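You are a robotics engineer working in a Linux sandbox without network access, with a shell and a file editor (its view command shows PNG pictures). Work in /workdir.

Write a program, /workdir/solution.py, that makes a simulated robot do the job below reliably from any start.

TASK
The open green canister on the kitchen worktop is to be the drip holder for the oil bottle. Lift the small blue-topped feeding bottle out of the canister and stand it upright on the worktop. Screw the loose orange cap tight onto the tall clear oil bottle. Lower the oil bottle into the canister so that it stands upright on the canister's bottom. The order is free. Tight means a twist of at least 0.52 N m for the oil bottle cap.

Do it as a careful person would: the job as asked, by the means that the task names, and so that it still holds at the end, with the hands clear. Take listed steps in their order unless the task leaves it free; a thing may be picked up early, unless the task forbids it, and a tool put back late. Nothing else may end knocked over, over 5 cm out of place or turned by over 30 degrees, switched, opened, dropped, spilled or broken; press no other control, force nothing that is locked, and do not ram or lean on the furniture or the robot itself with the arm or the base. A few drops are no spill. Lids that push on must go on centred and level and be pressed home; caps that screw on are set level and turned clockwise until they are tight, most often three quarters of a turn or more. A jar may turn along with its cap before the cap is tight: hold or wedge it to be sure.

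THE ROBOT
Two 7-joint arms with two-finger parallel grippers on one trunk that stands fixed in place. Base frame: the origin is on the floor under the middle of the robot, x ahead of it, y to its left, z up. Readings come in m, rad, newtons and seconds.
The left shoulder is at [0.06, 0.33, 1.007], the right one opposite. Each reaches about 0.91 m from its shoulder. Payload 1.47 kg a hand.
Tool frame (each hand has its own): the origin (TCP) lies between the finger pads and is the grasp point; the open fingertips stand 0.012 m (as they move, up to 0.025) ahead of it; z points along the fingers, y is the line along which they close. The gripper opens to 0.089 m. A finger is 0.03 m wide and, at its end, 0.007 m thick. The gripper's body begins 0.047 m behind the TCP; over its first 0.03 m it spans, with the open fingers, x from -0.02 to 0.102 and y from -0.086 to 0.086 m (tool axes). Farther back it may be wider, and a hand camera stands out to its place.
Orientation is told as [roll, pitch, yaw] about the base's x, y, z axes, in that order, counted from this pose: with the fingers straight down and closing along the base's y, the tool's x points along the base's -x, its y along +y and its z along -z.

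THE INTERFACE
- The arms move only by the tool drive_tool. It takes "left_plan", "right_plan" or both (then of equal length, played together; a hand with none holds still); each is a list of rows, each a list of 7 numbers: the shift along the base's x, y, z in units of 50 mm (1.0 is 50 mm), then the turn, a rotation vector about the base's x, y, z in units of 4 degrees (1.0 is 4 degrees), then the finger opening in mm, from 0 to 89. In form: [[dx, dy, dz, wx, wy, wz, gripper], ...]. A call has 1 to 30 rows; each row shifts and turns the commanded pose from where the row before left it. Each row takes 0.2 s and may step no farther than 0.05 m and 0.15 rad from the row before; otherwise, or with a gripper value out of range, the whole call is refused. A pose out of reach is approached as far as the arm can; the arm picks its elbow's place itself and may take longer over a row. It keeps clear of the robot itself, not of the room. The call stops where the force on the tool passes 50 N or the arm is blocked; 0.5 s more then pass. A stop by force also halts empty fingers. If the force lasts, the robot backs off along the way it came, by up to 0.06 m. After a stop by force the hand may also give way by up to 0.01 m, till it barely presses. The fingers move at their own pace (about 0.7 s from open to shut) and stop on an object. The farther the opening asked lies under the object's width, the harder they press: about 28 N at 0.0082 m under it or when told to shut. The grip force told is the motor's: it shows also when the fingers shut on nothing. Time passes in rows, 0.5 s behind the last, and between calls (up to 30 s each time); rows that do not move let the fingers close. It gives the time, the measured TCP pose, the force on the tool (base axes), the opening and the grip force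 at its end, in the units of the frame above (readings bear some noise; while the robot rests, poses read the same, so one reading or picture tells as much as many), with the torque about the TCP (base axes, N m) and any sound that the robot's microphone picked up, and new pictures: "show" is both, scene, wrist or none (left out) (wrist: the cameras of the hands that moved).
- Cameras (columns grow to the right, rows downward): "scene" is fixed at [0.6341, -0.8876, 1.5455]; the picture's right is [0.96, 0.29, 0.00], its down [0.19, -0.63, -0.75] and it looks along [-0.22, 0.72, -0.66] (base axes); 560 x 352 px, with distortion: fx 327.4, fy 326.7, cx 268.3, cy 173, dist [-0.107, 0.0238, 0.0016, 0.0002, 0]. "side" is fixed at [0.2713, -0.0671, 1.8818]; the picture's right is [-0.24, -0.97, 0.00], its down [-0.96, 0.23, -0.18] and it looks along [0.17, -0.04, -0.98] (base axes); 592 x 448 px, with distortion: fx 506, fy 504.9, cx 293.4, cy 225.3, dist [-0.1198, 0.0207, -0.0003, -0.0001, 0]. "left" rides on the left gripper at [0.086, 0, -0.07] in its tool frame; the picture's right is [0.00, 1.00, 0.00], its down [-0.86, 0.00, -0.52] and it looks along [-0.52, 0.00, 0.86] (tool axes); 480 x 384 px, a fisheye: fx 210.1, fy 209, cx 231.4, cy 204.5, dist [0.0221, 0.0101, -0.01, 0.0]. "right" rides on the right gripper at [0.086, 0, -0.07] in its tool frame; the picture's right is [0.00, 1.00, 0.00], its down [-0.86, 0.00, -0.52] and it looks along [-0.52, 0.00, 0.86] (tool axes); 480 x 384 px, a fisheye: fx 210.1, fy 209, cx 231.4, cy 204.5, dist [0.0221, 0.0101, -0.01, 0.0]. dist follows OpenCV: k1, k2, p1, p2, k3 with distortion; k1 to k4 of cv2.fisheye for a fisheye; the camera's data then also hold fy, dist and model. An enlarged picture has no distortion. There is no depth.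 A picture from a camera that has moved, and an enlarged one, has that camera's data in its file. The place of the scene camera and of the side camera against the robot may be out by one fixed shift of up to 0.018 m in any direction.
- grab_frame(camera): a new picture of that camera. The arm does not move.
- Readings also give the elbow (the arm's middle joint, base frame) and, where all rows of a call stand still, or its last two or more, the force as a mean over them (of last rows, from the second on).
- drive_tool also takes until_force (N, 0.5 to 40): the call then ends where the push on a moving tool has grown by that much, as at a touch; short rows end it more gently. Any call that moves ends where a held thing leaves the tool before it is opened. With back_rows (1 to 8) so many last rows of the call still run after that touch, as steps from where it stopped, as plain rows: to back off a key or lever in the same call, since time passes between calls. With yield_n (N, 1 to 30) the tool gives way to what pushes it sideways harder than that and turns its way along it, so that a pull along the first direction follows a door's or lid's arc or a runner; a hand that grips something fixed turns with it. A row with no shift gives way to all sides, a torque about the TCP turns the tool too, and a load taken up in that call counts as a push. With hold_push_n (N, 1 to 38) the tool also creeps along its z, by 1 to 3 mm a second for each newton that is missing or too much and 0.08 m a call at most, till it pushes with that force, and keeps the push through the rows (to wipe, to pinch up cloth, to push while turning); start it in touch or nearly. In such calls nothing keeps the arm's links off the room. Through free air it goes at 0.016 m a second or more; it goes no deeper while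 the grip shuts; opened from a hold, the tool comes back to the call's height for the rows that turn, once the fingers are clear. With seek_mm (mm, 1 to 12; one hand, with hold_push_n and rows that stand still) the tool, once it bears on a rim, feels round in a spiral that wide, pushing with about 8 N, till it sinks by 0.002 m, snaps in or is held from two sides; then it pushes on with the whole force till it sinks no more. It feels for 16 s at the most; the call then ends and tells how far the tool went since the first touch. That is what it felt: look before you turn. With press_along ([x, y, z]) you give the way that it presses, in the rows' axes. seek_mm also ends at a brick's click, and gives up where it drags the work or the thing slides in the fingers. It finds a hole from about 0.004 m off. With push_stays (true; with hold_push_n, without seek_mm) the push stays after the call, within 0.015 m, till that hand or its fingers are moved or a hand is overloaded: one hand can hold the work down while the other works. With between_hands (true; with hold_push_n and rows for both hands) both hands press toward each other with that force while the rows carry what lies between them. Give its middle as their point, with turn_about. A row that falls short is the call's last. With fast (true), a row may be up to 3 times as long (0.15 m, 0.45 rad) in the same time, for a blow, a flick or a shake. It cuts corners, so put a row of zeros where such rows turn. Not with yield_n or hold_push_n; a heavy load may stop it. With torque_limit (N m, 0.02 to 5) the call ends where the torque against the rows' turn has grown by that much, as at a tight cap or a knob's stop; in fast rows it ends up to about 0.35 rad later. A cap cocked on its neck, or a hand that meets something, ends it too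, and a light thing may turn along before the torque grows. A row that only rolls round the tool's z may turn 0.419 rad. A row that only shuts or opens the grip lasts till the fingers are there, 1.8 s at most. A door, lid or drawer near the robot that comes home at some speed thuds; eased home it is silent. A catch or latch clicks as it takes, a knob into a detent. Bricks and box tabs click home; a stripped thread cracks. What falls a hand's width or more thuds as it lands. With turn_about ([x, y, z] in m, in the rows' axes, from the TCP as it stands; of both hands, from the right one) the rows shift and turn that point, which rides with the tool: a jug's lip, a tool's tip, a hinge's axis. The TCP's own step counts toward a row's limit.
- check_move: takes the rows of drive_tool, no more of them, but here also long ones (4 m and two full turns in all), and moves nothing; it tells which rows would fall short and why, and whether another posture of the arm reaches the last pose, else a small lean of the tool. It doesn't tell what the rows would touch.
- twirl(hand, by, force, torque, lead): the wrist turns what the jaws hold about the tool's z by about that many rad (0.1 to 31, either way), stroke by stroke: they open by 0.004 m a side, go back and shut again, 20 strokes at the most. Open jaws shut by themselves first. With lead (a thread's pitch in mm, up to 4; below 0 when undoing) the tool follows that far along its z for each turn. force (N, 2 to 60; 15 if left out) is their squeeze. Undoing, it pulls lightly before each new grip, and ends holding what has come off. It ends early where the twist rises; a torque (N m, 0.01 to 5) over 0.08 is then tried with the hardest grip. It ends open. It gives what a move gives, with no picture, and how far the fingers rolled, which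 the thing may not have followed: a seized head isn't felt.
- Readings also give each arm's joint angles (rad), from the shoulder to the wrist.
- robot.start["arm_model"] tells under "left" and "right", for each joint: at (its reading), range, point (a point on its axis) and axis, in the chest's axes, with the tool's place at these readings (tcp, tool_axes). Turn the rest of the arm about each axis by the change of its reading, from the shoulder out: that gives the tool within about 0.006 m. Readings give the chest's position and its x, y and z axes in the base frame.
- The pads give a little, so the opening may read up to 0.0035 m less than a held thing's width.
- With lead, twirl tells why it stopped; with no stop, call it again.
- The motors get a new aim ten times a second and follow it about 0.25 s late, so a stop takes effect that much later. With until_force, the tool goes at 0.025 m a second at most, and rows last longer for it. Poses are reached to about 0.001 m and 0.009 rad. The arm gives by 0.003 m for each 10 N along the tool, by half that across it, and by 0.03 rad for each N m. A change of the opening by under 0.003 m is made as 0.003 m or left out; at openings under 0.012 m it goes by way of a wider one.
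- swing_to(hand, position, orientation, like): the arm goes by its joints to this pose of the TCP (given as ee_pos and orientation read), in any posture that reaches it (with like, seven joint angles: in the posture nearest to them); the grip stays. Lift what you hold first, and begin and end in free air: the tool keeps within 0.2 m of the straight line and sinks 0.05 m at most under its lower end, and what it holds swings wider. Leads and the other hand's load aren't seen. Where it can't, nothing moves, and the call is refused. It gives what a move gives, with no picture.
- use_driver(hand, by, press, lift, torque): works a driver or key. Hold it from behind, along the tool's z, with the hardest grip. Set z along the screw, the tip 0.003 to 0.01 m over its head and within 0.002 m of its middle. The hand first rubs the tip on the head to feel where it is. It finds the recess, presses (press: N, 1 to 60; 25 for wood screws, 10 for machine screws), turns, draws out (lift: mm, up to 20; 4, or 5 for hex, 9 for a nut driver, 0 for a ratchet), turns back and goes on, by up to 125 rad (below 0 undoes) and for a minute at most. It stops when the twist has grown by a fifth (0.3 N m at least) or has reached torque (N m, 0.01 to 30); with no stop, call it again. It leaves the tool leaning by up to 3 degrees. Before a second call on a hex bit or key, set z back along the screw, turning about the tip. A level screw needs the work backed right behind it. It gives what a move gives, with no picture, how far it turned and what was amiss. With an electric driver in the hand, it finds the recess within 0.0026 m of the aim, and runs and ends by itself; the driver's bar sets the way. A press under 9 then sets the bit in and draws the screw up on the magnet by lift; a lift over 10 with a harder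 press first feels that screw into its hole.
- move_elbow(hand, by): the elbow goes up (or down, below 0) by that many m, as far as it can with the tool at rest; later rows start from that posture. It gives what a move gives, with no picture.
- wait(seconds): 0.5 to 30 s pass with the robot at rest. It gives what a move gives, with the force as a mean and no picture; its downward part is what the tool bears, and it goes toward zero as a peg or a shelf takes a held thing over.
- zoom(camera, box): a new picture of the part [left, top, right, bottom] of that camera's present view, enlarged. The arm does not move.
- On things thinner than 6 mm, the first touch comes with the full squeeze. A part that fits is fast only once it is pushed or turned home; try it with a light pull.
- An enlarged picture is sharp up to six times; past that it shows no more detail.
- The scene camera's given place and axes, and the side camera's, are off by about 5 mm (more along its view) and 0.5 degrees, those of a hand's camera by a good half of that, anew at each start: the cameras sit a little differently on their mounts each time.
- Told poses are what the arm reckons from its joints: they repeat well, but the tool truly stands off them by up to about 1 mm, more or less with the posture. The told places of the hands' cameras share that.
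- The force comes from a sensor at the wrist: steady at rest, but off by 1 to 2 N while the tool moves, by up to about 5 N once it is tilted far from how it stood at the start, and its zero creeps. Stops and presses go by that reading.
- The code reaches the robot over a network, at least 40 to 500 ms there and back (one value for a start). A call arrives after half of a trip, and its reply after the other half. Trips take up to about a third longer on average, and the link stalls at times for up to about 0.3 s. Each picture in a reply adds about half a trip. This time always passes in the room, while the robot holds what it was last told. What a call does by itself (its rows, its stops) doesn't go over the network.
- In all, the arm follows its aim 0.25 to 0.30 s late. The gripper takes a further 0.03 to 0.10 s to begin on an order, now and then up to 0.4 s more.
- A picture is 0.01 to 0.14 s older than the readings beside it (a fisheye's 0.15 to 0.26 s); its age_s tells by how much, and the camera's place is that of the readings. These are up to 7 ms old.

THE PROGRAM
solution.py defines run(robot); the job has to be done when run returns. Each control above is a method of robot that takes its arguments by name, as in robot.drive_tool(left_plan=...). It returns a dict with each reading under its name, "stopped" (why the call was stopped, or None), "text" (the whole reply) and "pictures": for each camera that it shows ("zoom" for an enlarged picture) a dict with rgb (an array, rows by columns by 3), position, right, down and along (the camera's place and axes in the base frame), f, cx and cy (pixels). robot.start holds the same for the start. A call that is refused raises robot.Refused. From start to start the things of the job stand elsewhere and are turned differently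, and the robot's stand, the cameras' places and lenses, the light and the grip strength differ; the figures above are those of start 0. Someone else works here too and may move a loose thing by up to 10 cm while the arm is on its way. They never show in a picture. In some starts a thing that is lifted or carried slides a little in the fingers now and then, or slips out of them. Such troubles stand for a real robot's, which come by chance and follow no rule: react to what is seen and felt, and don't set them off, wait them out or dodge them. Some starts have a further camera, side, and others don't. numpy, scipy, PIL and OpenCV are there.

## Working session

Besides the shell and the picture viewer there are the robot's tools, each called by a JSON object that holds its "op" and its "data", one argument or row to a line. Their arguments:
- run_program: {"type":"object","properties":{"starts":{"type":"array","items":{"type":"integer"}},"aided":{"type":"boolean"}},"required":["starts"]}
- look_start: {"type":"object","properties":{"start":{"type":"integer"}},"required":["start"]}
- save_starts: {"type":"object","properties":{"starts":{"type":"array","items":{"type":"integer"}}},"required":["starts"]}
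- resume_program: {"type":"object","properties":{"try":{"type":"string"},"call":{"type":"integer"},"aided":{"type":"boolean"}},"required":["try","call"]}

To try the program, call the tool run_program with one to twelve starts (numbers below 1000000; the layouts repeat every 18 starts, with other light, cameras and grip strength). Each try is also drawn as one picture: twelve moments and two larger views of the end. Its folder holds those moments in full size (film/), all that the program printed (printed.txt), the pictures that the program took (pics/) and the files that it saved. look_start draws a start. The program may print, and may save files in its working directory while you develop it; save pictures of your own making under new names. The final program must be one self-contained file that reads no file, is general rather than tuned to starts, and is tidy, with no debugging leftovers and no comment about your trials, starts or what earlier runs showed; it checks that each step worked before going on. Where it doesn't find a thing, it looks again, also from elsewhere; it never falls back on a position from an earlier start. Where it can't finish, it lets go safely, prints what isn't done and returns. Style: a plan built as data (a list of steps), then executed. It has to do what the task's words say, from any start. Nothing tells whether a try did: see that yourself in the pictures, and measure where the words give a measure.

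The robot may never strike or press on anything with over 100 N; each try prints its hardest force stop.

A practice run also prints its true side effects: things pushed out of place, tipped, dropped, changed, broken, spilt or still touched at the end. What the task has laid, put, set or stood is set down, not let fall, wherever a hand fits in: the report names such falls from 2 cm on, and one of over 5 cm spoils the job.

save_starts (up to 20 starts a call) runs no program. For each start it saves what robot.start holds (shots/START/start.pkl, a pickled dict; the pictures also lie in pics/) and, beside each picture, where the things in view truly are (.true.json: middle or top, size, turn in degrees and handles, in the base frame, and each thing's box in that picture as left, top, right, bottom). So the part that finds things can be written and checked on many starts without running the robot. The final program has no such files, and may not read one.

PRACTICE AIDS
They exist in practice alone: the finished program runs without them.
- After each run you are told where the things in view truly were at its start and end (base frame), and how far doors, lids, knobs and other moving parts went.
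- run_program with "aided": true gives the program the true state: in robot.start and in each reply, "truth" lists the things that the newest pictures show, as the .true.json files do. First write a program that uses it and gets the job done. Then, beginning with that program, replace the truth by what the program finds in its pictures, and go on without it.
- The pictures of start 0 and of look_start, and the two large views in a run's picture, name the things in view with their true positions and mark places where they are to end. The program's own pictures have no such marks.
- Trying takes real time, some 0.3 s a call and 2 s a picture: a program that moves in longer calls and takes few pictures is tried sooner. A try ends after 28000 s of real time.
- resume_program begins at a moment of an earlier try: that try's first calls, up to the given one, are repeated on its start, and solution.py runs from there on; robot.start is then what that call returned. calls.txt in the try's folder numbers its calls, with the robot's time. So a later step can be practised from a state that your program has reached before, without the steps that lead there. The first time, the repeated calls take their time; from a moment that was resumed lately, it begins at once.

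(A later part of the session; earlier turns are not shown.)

```bash
cd /workdir; ls; ls dev runs; wc -l dev/main.py; sed -n 1,420p dev/main.py
```

```text
dev
pics
runs
shots
solution.py
start0
dev:
base.py
calib.py
cam.py
data.py
e1.py
e2.py
e3.py
e4.py
e5.py
e6.py
e7.py
held.py
kin.py
main.py
main_v1.py
mk.sh
mont.py
off.py
qs.py
reach.py
slides.py
stats.py
t1.py
t2.py
t3.py
t4.py
t5.py
t6.py
t7.py
trace.py
v.sh
vis.py
x1.py
x2.py

runs:
002_start0
003_start0
004_start0
005_start0
006_start0
007_start0
008_start1
008_start2
008_start3
008_start4
008_start5
008_start6
008_start7
008_start8
009_start1
009_start10
009_start11
009_start12
009_start13
009_start14
009_start15
009_start16
009_start5
009_start7
009_start8
009_start9
010_start0
010_start11
011_start0
012_start0
012_start11
012_start14
012_start8
013_start14
013_start19
013_start20
013_start21
013_start22
013_start23
013_start24
013_start25
013_start27
013_start28
013_start35
013_start8
014_start24
015_start24
016_start24
825 dev/main.py
"""Cap the oil bottle, take the feeding bottle out of the canister and stand the oil bottle in its place.

The right hand holds the oil bottle on the worktop while the left hand screws the cap on; the right hand
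then moves both bottles. Things are found by their coloured outlines in the pictures of the hands' cameras.
Lengths are in m and angles in rad; only finger openings are in mm. The place of a thing is the middle of its foot.
"""
from collections import namedtuple

import cv2
import numpy as np
from scipy.spatial.transform import Rotation

deg = np.radians
UP = np.array([0.0, 0.0, 1.0])
FINGERS_DOWN = np.diag([-1.0, 1.0, -1.0])

# ------------------------------------------------------------------------------------------------ the things

# colour: weights on R, G and B; circles: radius and height of the two edges of the part that has this colour.
Thing = namedtuple("Thing", "name colour circles hollow radius height")
ORANGE, BLUE, GREEN = (1.0, -1.0, 0.0), (-1.0, 0.3, 0.7), (-1.0, 1.5, -0.5)
BOTTLE = Thing("open oil bottle", ORANGE, ((0.0202, 0.1753), (0.0201, 0.1773)), True, 0.031, 0.198)
CAP = Thing("cap", ORANGE, ((0.0212, 0.0), (0.0210, 0.0194)), False, 0.021, 0.049)
CAPPED = Thing("capped oil bottle", ORANGE, ((0.0209, 0.1766), (0.0208, 0.2012)), False, 0.031, 0.231)
FEEDER = Thing("feeding bottle", BLUE, ((0.021, 0.128), (0.021, 0.150)), False, 0.025, 0.150)
CANISTER = Thing("canister", GREEN, ((0.0508, 0.0), (0.0553, 0.1425)), False, 0.055, 0.142)
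CANISTER_FLOOR = 0.004
CAP_SEAT = 0.184
TWIST = 0.72

# ------------------------------------------------------------------------------------------------- the robot

SHOULDERS = {"left": np.array([0.06, 0.33, 1.007]), "right": np.array([0.06, -0.33, 1.007])}
POSTURES = {"left": [0.1, -0.7, 0.0, 2.1, 0.25, 1.4, -0.7], "right": [0.0, -0.3, 0.0, 1.4, 0.0, 1.4, 0.0]}
LOOKOUTS = {  # x, y and bearing of a hand that looks down on the worktop
    "left": [(0.36, 0.22, deg(-50)), (0.42, 0.02, deg(-40)), (0.36, -0.12, deg(-60)), (0.52, 0.04, deg(-30))],
    "right": [(0.40, -0.34, 0.0), (0.45, -0.16, 0.0), (0.54, -0.28, 0.0), (0.34, -0.20, deg(30)), (0.42, -0.46, 0.0)],
}
LOOKOUT_HEIGHT, LOOKOUT_TILT = 1.17, deg(30)
WORK_AREA = np.array([[0.26, -0.62], [0.86, 0.16]])
ARM_LENGTH, HAND_LENGTH = 0.715, 0.276
HOVER = 0.28
WRIST_RANGE = 2.6
FINGERTIPS = 0.0215
HAND = np.array([  # spheres that cover a hand: x, y, z in its tool frame, and radius
    [0, 0.04, 0, 0.018], [0, -0.04, 0, 0.018], [0, 0.05, -0.04, 0.025], [0, -0.05, -0.04, 0.025],
    [0, 0.05, -0.075, 0.035], [0, -0.05, -0.075, 0.035], [0.07, 0, -0.075, 0.032],
    [0, 0, -0.12, 0.05], [0, 0, -0.18, 0.055], [0, 0, -0.24, 0.06],
])

# height of the TCP over the thing's foot, tilt of the fingers, opening to come and go with, reading when shut
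Grasp = namedtuple("Grasp", "height tilt opening width")
GRASPS = {
    BOTTLE: Grasp(0.075, deg(90), 89, 0.057),
    CAP: Grasp(0.027, 0.0, 60, 0.041),
    FEEDER: Grasp(0.130, deg(28), 59, 0.049),
    CAPPED: Grasp(0.148, deg(65), 74, 0.057),
}


class Setback(Exception):
    """A step has not worked out."""


def require(condition, complaint):
    if not condition:
        raise Setback(complaint)


# -------------------------------------------------------------------------------------------------- geometry

def unit(vectors):
    return vectors / np.maximum(np.linalg.norm(vectors, axis=-1, keepdims=True), 1e-9)


def at(point, z):
    return np.array([point[0], point[1], z])


def apart(a, b):
    """Distance over the ground."""
    return np.linalg.norm(a[..., :2] - b[..., :2], axis=-1)


def heading(bearing):
    return np.array([np.cos(bearing), np.sin(bearing), 0.0])


def tool(bearing, tilt):
    """Axes of a hand whose camera side faces `bearing` and whose fingers are raised that way by `tilt`."""
    x = np.cos(tilt) * heading(bearing) + np.sin(tilt) * UP
    z = np.sin(tilt) * heading(bearing) - np.cos(tilt) * UP
    return np.stack([x, np.cross(z, x), z], 1)


def grid(low, high, pace):
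    ticks = (np.arange(a, b + pace / 2, pace) for a, b in zip(low, high))
    return np.stack(np.meshgrid(*ticks, indexing="ij"), -1)


def gap(spheres, radii, places):
    """Least distance of a group of spheres from the things standing at `places`."""
    gaps = [np.hypot(np.maximum(apart(spheres, foot) - thing.radius, 0),
                     np.maximum(spheres[..., 2] - foot[..., 2] - thing.height, 0)) - radii
            for thing, foot in places.items()]
    return np.min(gaps, axis=(0, -1))


def hand_gap(position, bearing, tilt, places):
    return gap(position[..., None, :] + HAND[:, :3] @ tool(bearing, tilt).T, HAND[:, 3], places)


def lack(value, wanted):
    return np.maximum(wanted - value, 0)


# ---------------------------------------------------------------------------------------------------- seeing

class View:
    """A picture of a hand's camera, plain or enlarged."""

    def __init__(self, picture, correction):
        self.picture = picture
        self.eye = np.array(picture["position"], float) + correction
        self.axes = np.array([picture[key] for key in ("right", "down", "along")], float)
        self.rgb = np.asarray(picture["rgb"], np.float32)

    def project(self, points):
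        lens = self.picture
        x, y, z = np.moveaxis((points - self.eye) @ self.axes.T, -1, 0)
        if lens.get("model") == "fisheye":
            radius = np.hypot(x, y) + 1e-12
            angle = np.minimum(np.arctan2(radius, z), 1.45)
            scale = angle * np.polyval([*lens["dist"][::-1], 1.0], angle**2) / radius
        else:
            scale = 1 / np.maximum(z, 1e-3)
        return np.stack([lens["cx"] + lens["f"] * x * scale, lens["cy"] + lens.get("fy", lens["f"]) * y * scale], -1)

    def tint(self, colour):
        """How much of the colour each pixel has, whatever its brightness."""
        return np.maximum(self.rgb @ np.float32(colour) / (self.rgb.sum(-1) + 20), 0)

    def sample(self, image, points):
        pixels = self.project(points).astype(np.float32)
        values = cv2.remap(image, pixels.reshape(len(pixels), -1, 2), None, cv2.INTER_LINEAR, borderValue=np.nan)
        return values.reshape(pixels.shape[:-1])


def outline(thing, feet, eye, count, arc=np.pi):
    """Points on the outline that the coloured part of an upright thing shows to `eye`, and their outward normals.

    They reach from its far side round by `arc` either way.
    """
    x, y, _ = feet.reshape(-1, 3).mean(0) - eye
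    spokes = np.array([heading(np.arctan2(y, x) + arc * (2 * i + 1 - count) / count) for i in range(count)])

    def normals_at(points):
        normals = unit(np.cross(np.cross(UP, spokes), eye - points))
        return normals * np.sign((normals * spokes).sum(-1, keepdims=True))

    low, high = (feet[..., None, :] + height * UP + radius * spokes for radius, height in thing.circles)
    points = np.where(((low - high) * normals_at(high)).sum(-1, keepdims=True) > 0, low, high)
    return points, normals_at(points)


def likeness(view, image, thing, feet):
    """For each place, the share of the outline that has the thing's colour inside and not outside."""
    points, normals = outline(thing, feet, view.eye, 20)
    depths = np.array([[-0.008], [-0.0015 if thing.hollow else -0.004], [0.005]])
    deep, rim, outside = np.moveaxis(view.sample(image, points[:, :, None] + depths * normals[:, :, None]), -1, 0)
    contrast = 2 * (rim - np.maximum(deep, outside)) if thing.hollow else np.minimum(rim, deep) - outside
    return np.nan_to_num(np.clip(contrast / 0.25, -0.2, 1)).mean(-1)


def guesses(view, thing, low, high):
    """The likeliest places of the thing within a box, best first."""
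    feet = grid(low, high, 0.0025 if thing.hollow else 0.004).reshape(-1, 3)
    image = view.tint(thing.colour)
    scores = np.concatenate([likeness(view, image, thing, feet[i:i + 2000]) for i in range(0, len(feet), 2000)])
    for _ in range(3):
        if scores.max() < 0.3:
            return
        near = np.linalg.norm(feet - feet[np.argmax(scores)], axis=-1) < 0.025
        yield np.average(feet, 0, near * lack(0.85 * scores.max(), scores))
        scores[near] = 0


def edge_offsets(view, image, points, normals, span, pixel):
    """How far along each normal the colour ends, and whether it ends clearly."""
    pace = max(pixel / 2, span / 40)
    width = int(np.ceil(max(1.5 * pixel, 0.0008) / pace))
    half = int(np.ceil(span / pace)) + width
    offsets = np.arange(-half, half + 1) * pace
    profiles = view.sample(image, points[:, None] + offsets[:, None] * normals[:, None])
    kernel = np.r_[np.ones(width), 0, -np.ones(width)] / width
    drops = np.nan_to_num(np.lib.stride_tricks.sliding_window_view(profiles, len(kernel), 1) @ kernel)
    offsets = offsets[width:-width]
    best = np.argmax(drops * (1 - 0.4 * (offsets / offsets[-1]) ** 2), 1)
    strength = drops[np.arange(len(best)), best]
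    nearby = np.abs(offsets - offsets[best, None]) <= width * pace
    peaks = np.maximum(drops - 0.7 * strength[:, None], 0) * nearby + 1e-12
    return peaks @ offsets / peaks.sum(1), strength > 0.08


def fit(view, thing, foot, arc):
    """Shift the thing's outline onto the colour edges; gives its place and the share of the outline that fits."""
    image = view.tint(thing.colour)
    for span in (0.008, 0.005, 0.003, 0.002, 0.002):
        points, normals = outline(thing, foot, view.eye, 90, arc)
        pixel = np.linalg.norm(points.mean(0) - view.eye) / view.picture["f"]
        offsets, clear = edge_offsets(view, image, points, normals, span, pixel)
        slack, shift = max(pixel, 0.0004), np.zeros(3)
        for scale in (span / 2, span / 4, span / 8, 0, 0):
            weights = clear / (1 + ((offsets - normals @ shift) / max(scale, slack)) ** 2) ** 2
            shift = np.linalg.solve(normals.T * weights @ normals + 20 * span * np.eye(3), normals.T @ (weights * offsets))
        foot = foot + shift
    return foot, np.mean(clear & (np.abs(offsets - normals @ shift) < 2 * slack))


def agreement(views, points):
    """How well two views agree on the speckles at each point of a level grid; it is high only on the bare worktop."""
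    def blur(image, sigma):
        return cv2.GaussianBlur(image, (0, 0), sigma)

    shades = [np.nan_to_num(view.sample(np.log(view.rgb.sum(-1) + 30), points)) for view in views]
    scores = []
    for a, b in zip(*(np.gradient(blur(shade, 1)) for shade in shades)):
        energy = np.sqrt(blur(a * a, 6) * blur(b * b, 6))
        scores.append(blur(a * b, 6) / (energy + 0.3 * np.median(energy) + 1e-9))
    return np.min(scores, 0)


def level_grid(area, z):
    return grid(at(area[0], z), at(area[1], z), 0.002)[:, :, 0]


def worktop_level(views):
    middle = WORK_AREA.mean(0) + [[-0.14, -0.2], [0.1, 0.2]]
    heights = np.arange(0.70, 0.90, 0.002)
    scores = [agreement(views, level_grid(middle, z)).mean() for z in heights]
    require(max(scores) > 0.25, "the worktop is not to be made out")
    return heights[np.argmax(scores)]


# ---------------------------------------------------------------------------------------------------- an arm

class Arm:
    def __init__(self, robot, name):
        self.robot, self.name = robot, name
        self.reply = robot.start
        self.opening = 89
        self.load = None
        self.camera_shift = np.zeros(3)

    def read(self, key):
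        return np.array(self.reply[f"{self.name}_{key}"], float)

    @property
    def position(self):
        return self.read("ee_pos")

    @property
    def axes(self):
        return Rotation.from_euler("xyz", self.read("orientation")).as_matrix() @ FINGERS_DOWN

    @property
    def wrist(self):
        return self.read("joint angles")[6]

    @property
    def attitude(self):
        """Bearing and tilt; the bearing is counted so that turning to another one keeps the wrist in its range."""
        _, y, z = self.axes.T
        outward = self.outward(self.position)
        bearing = outward + (np.arctan2(y[0], -y[1]) - outward + np.pi) % (2 * np.pi) - np.pi
        return bearing, np.arctan2(z @ heading(bearing), -z[2])

    def outward(self, point):
        x, y, _ = point - SHOULDERS[self.name]
        return np.arctan2(y, x)

    def reach(self, z):
        """How far from its shoulder the hand gets at this height with its fingers down."""
        return np.sqrt(ARM_LENGTH**2 - (z + HAND_LENGTH - SHOULDERS[self.name][2]) ** 2)

    def within_reach(self, point):
        return point - lack(self.reach(point[2]), apart(point, SHOULDERS[self.name])) * heading(self.outward(point))

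    def row(self, shift=(0, 0, 0), turn=(0, 0, 0)):
        return [*map(float, np.divide(shift, 0.05)), *map(float, np.divide(turn, deg(4))), float(self.opening)]

    def drive(self, rows, **options):
        """Run the rows; tells whether they were stopped."""
        for first in range(0, len(rows), 30):
            self.reply = self.robot.drive_tool(**{f"{self.name}_plan": rows[first:first + 30]}, **options)
            if self.load and self.read("grip_width") < 0.025:
                lost, self.load = self.load, None
                raise Setback(f"the {lost.name} has slipped out of the fingers")
            if self.reply["stopped"]:
                return True
        return False

    def rows_to(self, target, attitude, pace):
        shift, start = target - self.position, self.attitude
        end = start if attitude is None else attitude
        turn = np.linalg.norm(np.subtract(end, start))
        count = int(np.ceil(max(np.linalg.norm(shift) / pace, turn / (0.07 if self.load else 0.12), 1)))
        frames = [self.axes] + [tool(*between) for between in np.linspace(start, end, count + 1)[1:]]
        return [self.row(shift / count, Rotation.from_matrix(new @ old.T).as_rotvec())
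                for old, new in zip(frames, frames[1:])]

    def move(self, target, attitude=None, pace=None):
        """Go straight through free air and come to rest."""
        stopped = self.drive(self.rows_to(target, attitude, pace or (0.022 if self.load else 0.04)) + [self.row()])
        require(not stopped, f"the {self.name} hand was stopped on its way")
        require(np.linalg.norm(self.position - target) < 0.008, f"the {self.name} hand does not get to its aim")

    def feel(self, target, attitude=None, force=4, pace=0.003):
        """Go slowly as far as the target or a touch; tells whether there was a touch."""
        return self.drive(self.rows_to(target, attitude, pace), until_force=force)

    def roll(self, angle, pace=0.35, **options):
        """Turn a hand that points down about its own axis, anticlockwise from above."""
        count = int(np.ceil(abs(angle) / pace + 1e-9))
        return self.drive([self.row(turn=angle / count * UP)] * count + [self.row()], **options)

    def open(self, opening):
        self.load, self.opening = None, opening
        self.drive([self.row()])

    def shut_on(self, thing):
        self.open(0)
        require(abs(self.read("grip_width") - GRASPS[thing].width) < 0.006, f"the {thing.name} is not in the fingers")
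        self.load = thing

    def unfold(self):
        x, y, bearing = LOOKOUTS[self.name][0]
        orientation = Rotation.from_matrix(tool(bearing, LOOKOUT_TILT) @ FINGERS_DOWN).as_euler("xyz")
        self.reply = self.robot.swing_to(hand=self.name, position=[x, y, LOOKOUT_HEIGHT],
                                         orientation=orientation.tolist(), like=POSTURES[self.name])
        require(np.linalg.norm(self.position - [x, y, LOOKOUT_HEIGHT]) < 0.01, f"the {self.name} arm is held up")

    def look_out(self, x, y, bearing):
        self.move(np.array([x, y, LOOKOUT_HEIGHT]), (bearing, LOOKOUT_TILT))

    def view(self):
        return View(self.robot.grab_frame(camera=self.name)["pictures"][self.name], self.axes @ self.camera_shift)

    def enlarge(self, view, points):
        pixels, size = view.project(points), view.rgb.shape[1::-1]
        half = max(40, 0.5 * np.ptp(pixels, axis=0).max() + 14)
        middle = (pixels.min(0) + pixels.max(0)) / 2
        box = np.clip([middle - half, middle + half], 0, size)
        if half > 110 or np.ptp(box, axis=0).min() < 30:
            return view
        reply = self.robot.zoom(camera=self.name, box=box.astype(int).ravel().tolist())
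        return View(reply["pictures"]["zoom"], self.axes @ self.camera_shift)

    def find(self, thing, middle, spread):
        """The place of the thing if it is upright and within `spread` of `middle`, else None."""
        view, held = self.view(), thing is self.load
        arc = deg(100) if held and thing is CAP else np.pi  # the neck's ring may blend with the cap's lower edge
        for guess in guesses(view, thing, middle - spread, middle + spread):
            points, _ = outline(thing, guess, view.eye, 24)
            foot, quality = fit(self.enlarge(view, points), thing, guess, arc)
            sight = foot + np.mean(thing.circles, 0)[1] * UP - view.eye
            if quality > 0.5 and abs(foot[2] - middle[2]) < max(spread[2], 0.012) + 0.05 * abs(sight[2]):
                # From far above, the known height tells the distance better than the size does.
                return foot if held or sight[2] > -0.11 else foot + sight * (middle[2] - foot[2]) / sight[2]
        return None

    def load_place(self):
        """Where the foot of the held thing hangs now."""
        middle = self.position - (GRASPS[self.load].height + 0.008) * UP
        foot = self.find(self.load, middle, np.array([0.016, 0.016, 0.028]))
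        require(foot is not None, f"the {self.load.name} does not sit right in the fingers")
        return foot

    def true_up(self, foot, sure=(1, 1, 1)):
        """Correct the camera's place by a thing just gripped, whose place is known along the `sure` axes of the tool."""
        known = self.axes.T @ (foot - self.position) * (1, 0, 1)
        shift = self.camera_shift + (known - self.axes.T @ (self.load_place() - self.position)) * sure
        require(np.abs(shift).max() < 0.01, f"the {self.load.name} is not gripped as meant")
        self.camera_shift = shift


# --------------------------------------------------------------------------------------------------- the job

class Job:
    def __init__(self, robot):
        self.left, self.right = Arm(robot, "left"), Arm(robot, "right")
        self.level = None
        self.floor_plan = self.bare = None
        self.place = dict.fromkeys((BOTTLE, CAP, FEEDER, CANISTER))

    # Keeping track of the things

    def others(self, *things):
        """The places of all things that stand, but for those named."""
        gone = (*things, self.left.load, self.right.load)
        return {thing: foot for thing, foot in self.place.items() if thing not in gone}

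    def resting(self, foot):
        """The place put on what bears it: the worktop or the canister's bottom."""
        inside = apart(foot, self.place[CANISTER]) < CANISTER.radius
        return at(foot, self.level + CANISTER_FLOOR * inside)

    def spot(self, arm, thing):
        """Look for the thing where it was, then round about."""
        near = at(self.place[thing], self.level)
        foot = arm.find(thing, near, np.array([0.02, 0.02, 0.012]))
        return arm.find(thing, near, np.array([0.13, 0.13, 0])) if foot is None else foot

    def search(self, arm, thing):
        """Look for the thing all over the worktop, from one lookout after another."""
        box = at(WORK_AREA.mean(0), self.level), at(np.ptp(WORK_AREA, axis=0) / 2, 0)
        foot = arm.find(thing, *box)
        for lookout in LOOKOUTS[arm.name]:
            if foot is None:
                arm.look_out(*lookout)
```

```bash
cd /workdir; sed -n 420,900p dev/main.py
```

```text
                arm.look_out(*lookout)
                foot = arm.find(thing, *box)
        require(foot is not None, f"the {thing.name} is not to be seen standing on the worktop")
        self.place[thing] = at(foot, self.level)

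    def confirm(self, arm, thing, slack=0.02):
        """See that the thing is still about where it was; gives its place as seen."""
        foot = self.spot(arm, thing)
        require(foot is not None, f"the {thing.name} is no longer where it was")
        if apart(foot, self.place[thing]) > slack:
            self.place[thing] = at(foot, self.level)
            raise Setback(f"the {thing.name} has moved")
        return at(foot, self.level)

    def vacate(self, thing):
        self.bare |= apart(self.floor_plan, self.place[thing]) < thing.radius + 0.02

    def best_spot(self, thing, wish):
        """The place with bare worktop all round that costs least; `wish` gives the cost of places and their room."""
        bare = self.bare.copy()
        for other, foot in self.others(thing).items():
            bare &= apart(self.floor_plan, foot) > other.radius
        room = 0.002 * cv2.distanceTransform(np.pad(bare, 1).astype(np.uint8), cv2.DIST_L2, 5)[1:-1:4, 1:-1:4]
        roomy = room > thing.radius + 0.012
        require(roomy.any(), f"there is no free place for the {thing.name}")
        spots = self.floor_plan[::4, ::4][roomy]
        spots[:, 2] = self.level
        return spots[np.argmin(wish(spots, room[roomy]) + 0.02 * apart(spots, self.place[thing]))]

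    # Moves that the steps share

    def usual_bearing(self, thing, foot):
        if thing is BOTTLE:
            return np.clip(deg(90) - (foot[0] - 0.38) * 1.8, deg(50), deg(95))
        return deg(60) if thing is FEEDER else deg(78)

    def roomy_bearing(self, thing, bearings, usual, standoff=0.0):
        """The bearing nearest to the usual one that leaves the hand room among the other things."""
        grasp, others = GRASPS[thing], self.others(thing)
        grip = self.place[thing] + grasp.height * UP

        def cost(bearing):
            path = np.linspace(grip, grip - standoff * heading(bearing), 3)
            return 100 * lack(hand_gap(path, bearing, grasp.tilt, others).min(), 0.03) + abs(bearing - usual)

        return min(bearings, key=cost)

    def approach(self, arm, thing, attitude, stations):
        """Pass the stations, given from the grasp, seeing at each that the thing is there; gives the grasp."""
        for station in stations:
            arm.move(self.place[thing] + GRASPS[thing].height * UP + station, attitude)
            self.place[thing] = self.confirm(arm, thing)
        grip = self.resting(self.place[thing]) + GRASPS[thing].height * UP
        arm.move(grip + stations[-1], attitude)
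        return grip

    def centre_over(self, thing, height):
        """The thing's place from two views of the left hand half a turn apart, whose errors cancel.

        The wrist ends wound up for screwing.
        """
        left = self.left
        attitude = (left.outward(self.place[thing]) + deg(150), 0.0)
        left.move(left.within_reach(at(self.place[thing], self.level + HOVER)), attitude)
        if height < HOVER:
            self.place[thing] = self.confirm(left, thing)
            left.move(at(self.place[thing], self.level + height), attitude)
        seen = []
        for turn in (-np.pi, np.pi):
            left.roll(turn)
            seen.append(self.confirm(left, thing))
        require(apart(*seen) < 0.025, f"the two views of the {thing.name} differ")
        self.place[thing] = np.mean(seen, 0)

    def shift_bottle(self, bearing, wish):
        """Stand the held oil bottle on a spot that meets the wish, and take a fresh grip of it there."""
        right, grasp, others = self.right, GRASPS[BOTTLE], self.others()

        def cost(spots, room):
            way = np.linspace(self.place[BOTTLE], spots, 6)[1:]
            bearings = np.linspace(right.attitude[0], bearing, 6)[1:]
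            hand_room = np.min([hand_gap(feet + grasp.height * UP, between, grasp.tilt, others)
                                for feet, between in zip(way, bearings)], 0)
            bottle_room = gap(np.moveaxis(way, 0, 1), BOTTLE.radius, others)
            return wish(spots) + 0.3 * lack(room, 0.065) + 2 * lack(hand_room, 0.02) + 2 * lack(bottle_room, 0.015)

        self.vacate(BOTTLE)
        spot, attitude = self.best_spot(BOTTLE, cost), (bearing, grasp.tilt)
        right.move(right.position + 0.012 * UP, pace=0.006)
        right.move(at(spot, right.position[2]), attitude, pace=0.015)
        self.place[BOTTLE] = spot
        touched = right.feel(spot + (grasp.height - 0.025) * UP, attitude, force=3, pace=0.002)
        require(touched, "nothing bears the oil bottle")
        right.open(66)
        right.move(spot + grasp.height * UP, attitude)
        right.shut_on(BOTTLE)

    def set_down(self, arm, foot, attitude=None, hanging=None):
        """Lower the held thing onto the place till it bears."""
        hang = arm.position - (arm.load_place() if hanging is None else hanging)
        arm.move(at(foot + hang, arm.position[2]), attitude)
        if arm.position[2] - hang[2] > foot[2] + 0.04:
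            touched = arm.feel(foot + hang + 0.02 * UP, attitude, pace=0.01)
            require(not touched, f"the {arm.load.name} meets something on its way down")
        require(arm.feel(foot + hang - 0.02 * UP, attitude, force=3, pace=0.002), f"nothing bears the {arm.load.name}")

    def withdraw(self, arm):
        """Take an empty hand up and away from the things."""
        if arm.position[2] < self.level + 0.29:
            arm.move(arm.position + 0.04 * UP)
            above = at(arm.position - 0.05 * arm.axes[:, 2], self.level + 0.31)
            arm.move(arm.within_reach(above) if arm is self.left else above)

    def parking_place(self):
        """A place for the cap where the left hand has room to take it again."""
        def cost(spots, room):
            distances = [apart(spots, self.place[thing]) - thing.radius for thing in (BOTTLE, CANISTER)]
            return (3 * lack(np.min(distances, 0), 0.11) + 0.3 * lack(room, 0.05)
                    + 3 * lack(self.left.reach(self.level + HOVER), apart(spots, SHOULDERS["left"]))
                    + lack(spots[:, 1], self.place[BOTTLE][1]))

        return self.best_spot(CAP, cost)

    def let_go(self, arm):
        """Put down what the hand holds, open the fingers and withdraw."""
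        thing = arm.load
        if thing:
            if thing is CAP and arm.position[2] > self.level + 0.05:
                self.place[CAP] = self.parking_place()
            grip = self.resting(self.place[thing]) + GRASPS[thing].height * UP
            if apart(arm.position, grip) > 0.01 and thing is not BOTTLE:
                arm.move(at(arm.position, self.level + (HOVER if thing is CAP else 0.18 + GRASPS[thing].height)))
                arm.move(at(grip, arm.position[2]))
            arm.feel(at(arm.position, grip[2] - 0.015), force=3, pace=0.004)
        if arm.opening == 0:
            arm.open(min(89, max(GRASPS[thing].opening if thing else 70, 1000 * arm.read("grip_width") + 10)))
        if self.level is not None:
            self.withdraw(arm)

    # The steps

    def unfold_arms(self):
        self.left.unfold()
        self.right.unfold()

    def survey(self):
        right = self.right
        self.left.look_out(*LOOKOUTS["left"][0])
        views = []
        for lookout in LOOKOUTS["right"][:2]:
            right.look_out(*lookout)
            views.append(right.view())
        seen_level = worktop_level(views)
        self.floor_plan = level_grid(WORK_AREA, seen_level)
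        self.bare = agreement(views, self.floor_plan) > 0.3
        if self.level is None:
            self.level = seen_level
        for thing in self.others():
            self.search(right, thing)

    def hold_bottle(self):
        right, grasp = self.right, GRASPS[BOTTLE]
        usual = self.usual_bearing(BOTTLE, self.place[BOTTLE])
        bearing = self.roomy_bearing(BOTTLE, usual + deg(np.arange(-40, 11, 5)), usual, 0.11)
        attitude, back = (bearing, grasp.tilt), -heading(bearing)
        right.opening = grasp.opening
        right.move(self.place[BOTTLE] + 0.11 * back + 0.32 * UP, (bearing, deg(55)))
        self.approach(right, BOTTLE, attitude, [0.11 * back + 0.15 * UP])
        right.move(self.place[BOTTLE] + 0.11 * back + grasp.height * UP, attitude)
        grip = self.approach(right, BOTTLE, attitude, [0.065 * back])
        require(not right.feel(grip, attitude, pace=0.01), "the hand meets something at the oil bottle")
        right.shut_on(BOTTLE)

    def make_room(self):
        """Move the oil bottle away from the cap if it or the hand that holds it is in the left hand's way."""
        left, right = self.left, self.right
        if left.load:
            return
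        self.search(left, CAP)
        cap = self.place[CAP]
        if hand_gap(right.position, *right.attitude, {CAP: cap}) < 0.135:
            bearing = self.usual_bearing(BOTTLE, cap)
            behind = cap - 0.2 * heading(bearing)
            self.shift_bottle(bearing, lambda spots: lack(apart(spots, cap), 0.19) + 0.2 * apart(spots, behind))

    def take_cap(self):
        left, grasp = self.left, GRASPS[CAP]
        if left.load:
            return
        left.opening = grasp.opening
        self.centre_over(CAP, 0.14)
        cap, usual = self.place[CAP], left.attitude[0]
        attitude = (self.roomy_bearing(CAP, usual - deg(np.arange(0, 181, 10)), usual), 0.0)
        left.move(at(cap, left.position[2]), attitude)
        left.move(cap + 0.085 * UP, attitude)
        self.confirm(left, CAP, 0.013)
        left.move(cap + 0.050 * UP, attitude)
        left.move(cap + 0.044 * UP, attitude)
        touched = left.feel(cap + 0.004 * UP, attitude, pace=0.0015)
        level = left.position[2] - FINGERTIPS
        require(touched and abs(level - self.level) < 0.018, "the fingers do not reach the worktop beside the cap")
        left.move(at(cap, level + grasp.height), attitude)
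        left.shut_on(CAP)
        left.true_up(at(cap, level))
        self.level = level
        self.place = {thing: at(foot, level) for thing, foot in self.place.items()}
        self.vacate(CAP)
        left.move(at(cap, level + 0.14))
        left.move(left.within_reach(at(cap, level + HOVER)))

    def bring_bottle(self):
        """Stand the oil bottle where the left hand can work on it from above."""
        reach = self.left.reach(self.level + HOVER)
        self.shift_bottle(deg(85), lambda spots: (3 * lack(reach, apart(spots, SHOULDERS["left"]))
                                                  + lack(apart(spots, self.place[CANISTER]), 0.18)))
        self.right.true_up(self.place[BOTTLE], sure=(0, 1, 0))

    def seat_cap(self):
        left, grasp = self.left, GRASPS[CAP]
        self.centre_over(BOTTLE, HOVER)
        seat, attitude = self.place[BOTTLE] + CAP_SEAT * UP, (left.attitude[0], 0.0)
        hang = left.position - left.load_place()
        left.move(seat + hang + 0.030 * UP, attitude)
        left.move(seat + hang + 0.022 * UP, attitude)
        require(left.feel(seat + hang - 0.008 * UP, attitude, pace=0.002), "the cap does not meet the neck")
        if left.position[2] - hang[2] > seat[2] + 0.005:
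            left.drive([left.row()] * 5, hold_push_n=8, seek_mm=5)
        cap = left.load_place()
        require(abs(cap[2] - seat[2]) < 0.005, "the cap does not go down over the neck")
        if np.linalg.norm(left.position - cap - grasp.height * UP) > 0.002:
            left.open(grasp.opening)
            left.move(at(seat, cap[2] + grasp.height), attitude)
            left.shut_on(CAP)

    def screw_cap(self):
        left, turned = self.left, 0.0
        for _ in range(4):
            if left.wrist < -WRIST_RANGE + 0.5:
                left.open(GRASPS[CAP].opening)
                left.roll(WRIST_RANGE - left.wrist)
                left.shut_on(CAP)
            start = left.wrist
            stopped = left.roll(-WRIST_RANGE - start, pace=0.2, hold_push_n=5, torque_limit=0.2)
            turned += start - left.wrist
            if stopped:
                break
        height = left.load_place()[2] - self.level
        require(stopped and turned > 2 and height < CAP_SEAT + 0.002, "the cap does not run down its thread")

    def tighten_cap(self):
        left = self.left
        left.open(GRASPS[CAP].opening)
        if left.wrist < 0:
            left.roll(1.5)
        unloaded = left.read("wrist_torque")[2]
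        left.shut_on(CAP)
        twist = 0.0
        for _ in range(25):
            left.roll(-0.04)
            twist = max(twist, left.read("wrist_torque")[2] - unloaded)
            if twist > TWIST:
                break
        require(twist > 0.8 * TWIST, f"the cap takes no more than {twist:.2f} N m")
        left.open(GRASPS[CAP].opening)
        self.place = {CAPPED: self.place[BOTTLE], **self.others(BOTTLE, CAP)}
        self.right.load = None

    def leave_bottle(self):
        self.withdraw(self.left)
        self.left.look_out(*LOOKOUTS["left"][0])
        self.right.open(89)
        self.right.move(self.right.position - 0.07 * self.right.axes[:, 2])
        self.withdraw(self.right)

    def take_feeder(self):
        right, grasp = self.right, GRASPS[FEEDER]
        attitude = (self.usual_bearing(FEEDER, self.place[FEEDER]), grasp.tilt)
        right.opening = grasp.opening
        stations = [0.16 * UP - 0.03 * heading(attitude[0]), 0.06 * UP]
        grip = self.approach(right, FEEDER, attitude, stations)
        require(not right.feel(grip, attitude, force=5, pace=0.005), "the hand meets something at the feeding bottle")
        right.shut_on(FEEDER)
        right.true_up(at(right.position, grip[2] - grasp.height))

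    def lift_over_rim(self):
        right = self.right
        clear = self.level + CANISTER.height + 0.03
        right.move(at(right.position, clear + GRASPS[right.load].height), pace=0.015)
        sag = clear - right.load_place()[2]
        if sag > 0.005:
            right.move(right.position + sag * UP)

    def stand_feeder(self):
        """Stand the feeding bottle on bare worktop, out of the way of the hand that will move the oil bottle."""
        right, grasp = self.right, GRASPS[CAPPED]
        capped, canister = self.place[CAPPED], self.place[CANISTER]
        bearing = self.usual_bearing(CAPPED, capped)
        later = [foot + grasp.height * UP - back * heading(bearing) for foot in (capped, canister) for back in (0, 0.08)]

        def cost(spots, room):
            hand_room = np.min([hand_gap(grip, bearing, grasp.tilt, {FEEDER: spots[:, None]}) for grip in later], 0)
            way = np.linspace(self.place[FEEDER], spots, 6)
            return (3 * lack(room, 0.1) + 2 * lack(hand_room, 0.04) + 3 * lack(apart(way, capped).min(0), 0.13)
                    + lack(apart(spots, capped), 0.16) + lack(apart(spots, canister), 0.18))

        spot, attitude = self.best_spot(FEEDER, cost), right.attitude
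        self.lift_over_rim()
        right.move(at(spot, right.position[2]), attitude)
        self.set_down(right, spot, attitude)
        require(abs(right.load_place()[2] - self.level) < 0.008, "the feeding bottle does not come down on the worktop")
        self.place[FEEDER] = spot
        right.open(80)
        right.move(right.position + 0.09 * UP)
        self.place[FEEDER] = self.confirm(right, FEEDER)
        self.withdraw(right)

    def take_capped(self):
        right, grasp = self.right, GRASPS[CAPPED]
        usual = self.usual_bearing(CAPPED, self.place[CAPPED])
        bearing = self.roomy_bearing(CAPPED, usual + deg(np.arange(-30, 21, 5)), usual, 0.07)
        attitude, back = (bearing, grasp.tilt), -heading(bearing)
        right.opening = 85
        right.move(self.place[CAPPED] + 0.10 * back + 0.31 * UP, attitude)
        grip = self.approach(right, CAPPED, attitude, [0.10 * back + 0.10 * UP, 0.07 * back + 0.02 * UP])
        require(not right.feel(grip, attitude, pace=0.01), "the hand meets something at the oil bottle")
        right.shut_on(CAPPED)
        right.true_up(at(right.position, grip[2] - grasp.height))

    def lower_capped(self):
        left, right, grasp = self.left, self.right, GRASPS[CAPPED]
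        attitude = (self.usual_bearing(CAPPED, self.place[CANISTER]), grasp.tilt)
        left.move(self.place[CANISTER] + [-0.20, 0.18, 0.32], (deg(-45), deg(50)))
        self.lift_over_rim()
        for _ in range(4):
            canister = self.spot(left, CANISTER)
            require(canister is not None, "the canister is no longer where it was")
            self.place[CANISTER] = at(canister, self.level)
            if apart(canister, right.position) < 0.01:
                break
            right.move(at(canister, right.position[2]), attitude)
        floor = self.resting(canister)
        self.set_down(right, floor, attitude)
        require(abs(right.load_place()[2] - floor[2]) < 0.008, "the oil bottle does not reach the canister's bottom")
        self.place[CAPPED] = at(floor, self.level)
        right.open(grasp.opening)
        right.move(right.position + 0.035 * UP)
        right.move(right.position + 0.04 * UP - 0.10 * heading(attitude[0]))
        self.place[CAPPED] = self.confirm(right, CAPPED)
        self.withdraw(right)

    def inspect(self):
        self.survey()
        canister = self.place[CANISTER]
        require(apart(self.place[CAPPED], canister) < 0.035, "the oil bottle is not in the canister")
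        require(apart(self.place[FEEDER], canister) > 0.07, "the feeding bottle is still in the canister")


# After a setback the hands named let go, and the plan goes on from the step named.
Step = namedtuple("Step", "name action hands resume")
PLAN = [
    Step("unfold the arms", Job.unfold_arms, (), "unfold the arms"),
    Step("find the things", Job.survey, (), "find the things"),
    Step("take hold of the oil bottle", Job.hold_bottle, ("right",), "find the things"),
    Step("make room round the cap", Job.make_room, ("right",), "find the things"),
    Step("pick up the cap", Job.take_cap, ("left",), "make room round the cap"),
    Step("bring the oil bottle to the cap", Job.bring_bottle, ("right",), "find the things"),
    Step("set the cap on the neck", Job.seat_cap, ("left",), "make room round the cap"),
    Step("screw the cap down", Job.screw_cap, (), "screw the cap down"),
    Step("tighten the cap", Job.tighten_cap, (), "tighten the cap"),
    Step("let go of the oil bottle", Job.leave_bottle, (), "let go of the oil bottle"),
    Step("find the things again", Job.survey, (), "find the things again"),
    Step("take hold of the feeding bottle", Job.take_feeder, ("right",), "find the things again"),
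    Step("stand it on the worktop", Job.stand_feeder, ("right",), "find the things again"),
    Step("take hold of the capped bottle", Job.take_capped, ("right",), "take hold of the capped bottle"),
    Step("lower it into the canister", Job.lower_capped, ("right",), "take hold of the capped bottle"),
    Step("check the result", Job.inspect, (), "check the result"),
]
TRIES = 4


def release(job, hands):
    for hand in hands:
        try:
            job.let_go(getattr(job, hand))
        except Setback as trouble:
            print(f"While letting go: {trouble}.")


def run(robot):
    job, names = Job(robot), [step.name for step in PLAN]
    setbacks, index = dict.fromkeys(names, 0), 0
    while index < len(PLAN):
        step = PLAN[index]
        try:
            step.action(job)
            index += 1
        except (Setback, robot.Refused) as trouble:
            print(f"Setback in '{step.name}': {trouble}.")
            setbacks[step.name] += 1
            if setbacks[step.name] == TRIES:
                release(job, ("left", "right"))
                print("Not done: " + "; ".join(names[index:]) + ".")
                return
            release(job, step.hands)
            index = names.index(step.resume)
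    print("Done.")
```

```bash
cd /workdir; cat dev/trace.py; cat dev/mk.sh; cat dev/v.sh; cat dev/off.py
```

```text
# ---- dev tracing (not in the final file)
import traceback as _tb
_out = None
def _log(*a):
    print(*a, file=_out, flush=True)
def _f(v, k=1000): return None if v is None else np.round(np.asarray(v, float) * k, 1).tolist()
_drive, _find, _fit, _run, _tu = Arm.drive, Arm.find, fit, run, Arm.true_up
def _d(self, rows, **o):
    try: return _drive(self, rows, **o)
    finally:
        r = self.reply
        extra = [l for l in r['text'].split('\n') if ':' not in l or 'sound' in l]
        _log('  t%.1f' % r['t'], self.name[0], 'n%d' % len(rows), o or '', _f(self.position), 'att', _f(np.degrees(self.attitude), 1), 'F', _f(self.read('contact_force'), 1), 'Mz %.2f' % self.read('wrist_torque')[2], 'w', _f(self.read('grip_width')), 'j7 %.2f' % self.wrist, ('STOP ' + r['stopped'][:110]) if r['stopped'] else '', extra or '')
def _fi(view, thing, foot, *a):
    f, q = _fit(view, thing, foot, *a); _log('      fit', thing.name, 'guess', _f(foot), '->', _f(f), 'q %.2f' % q); return f, q
def _fn(self, thing, *a):
    f = _find(self, thing, *a); _log('    FIND', self.name[0], thing.name, _f(f), 'rel', None if f is None else _f(self.axes.T @ (f - self.position))); return f
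def _t(self, *a, **k):
    _tu(self, *a, **k); _log('    SHIFT', self.name, _f(self.camera_shift))
Arm.drive, Arm.find, fit, Arm.true_up = _d, _fn, _fi, _t
def _wrap(step):
    def act(job):
        _log('STEP', step.name)
        try: step.action(job)
        except BaseException as e:
            _log('EXC', repr(e)); raise
        _log('  END level', job.level, {t.name: _f(p) for t, p in job.place.items()}, 'qL', job.left.reply['left_joint angles'], 'qR', job.right.reply['right_joint angles'])
    return step._replace(action=act)
PLAN[:] = [_wrap(s) for s in PLAN]
def run(robot):
    global _out
    _out = open('out.txt', 'w')
    try: _run(robot)
    except Exception:
        _log(_tb.format_exc()); raise
cd /workdir/dev
if [ "$1" = clean ]; then cp main.py ../solution.py; else cat main.py trace.py $2 > ../solution.py; fi
python3 -c "import ast;ast.parse(open('/workdir/solution.py').read())"
# v.sh RUN PATTERN LINES [nth]
awk -v p="$2" -v n="${4:-1}" '$0~p{c++} c>=n{print}' /workdir/runs/$1/out.txt | grep -v "      fit" | sed 's/ qL.*//; s/STOP stopped in/STOP/; s/the force on the tool changed by as much as was asked.*/touch/; s/  END level.*//' | grep -v '^$' | head -$3 | cut -c1-${W:-165}
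import json,sys,numpy as np,cv2
from PIL import Image
import main as M
def view(run,name):
    p=json.load(open(f'/workdir/runs/{run}/pics/{name}.json')); p['rgb']=np.array(Image.open(f'/workdir/runs/{run}/pics/{name}.png').convert('RGB'))
    return M.View(p,np.zeros(3))
def panel(views,z=.8):
    pts=M.level_grid(M.WORK_AREA,z)
    ag=M.agreement(views,pts)
    tops=[np.nan_to_num(np.stack([v.sample(v.rgb[...,k].copy(),pts) for k in range(3)],-1)).astype(np.uint8) for v in views]
    a=np.clip(ag*255,0,255).astype(np.uint8); A=np.stack([a,a,np.where(ag>.4,a,0)],-1)
    return np.concatenate([t[::-1,::-1] for t in tops+[A]],1)
if __name__=='__main__':
    rows=[panel([view(r,a),view(r,b)]) for r,a,b in [('010_start0','006_right','009_right'),('010_start0','107_right','109_right'),('010_start11','006_right','008_right')]]
    Image.fromarray(np.concatenate(rows,0)).save('/tmp/m.png')
```

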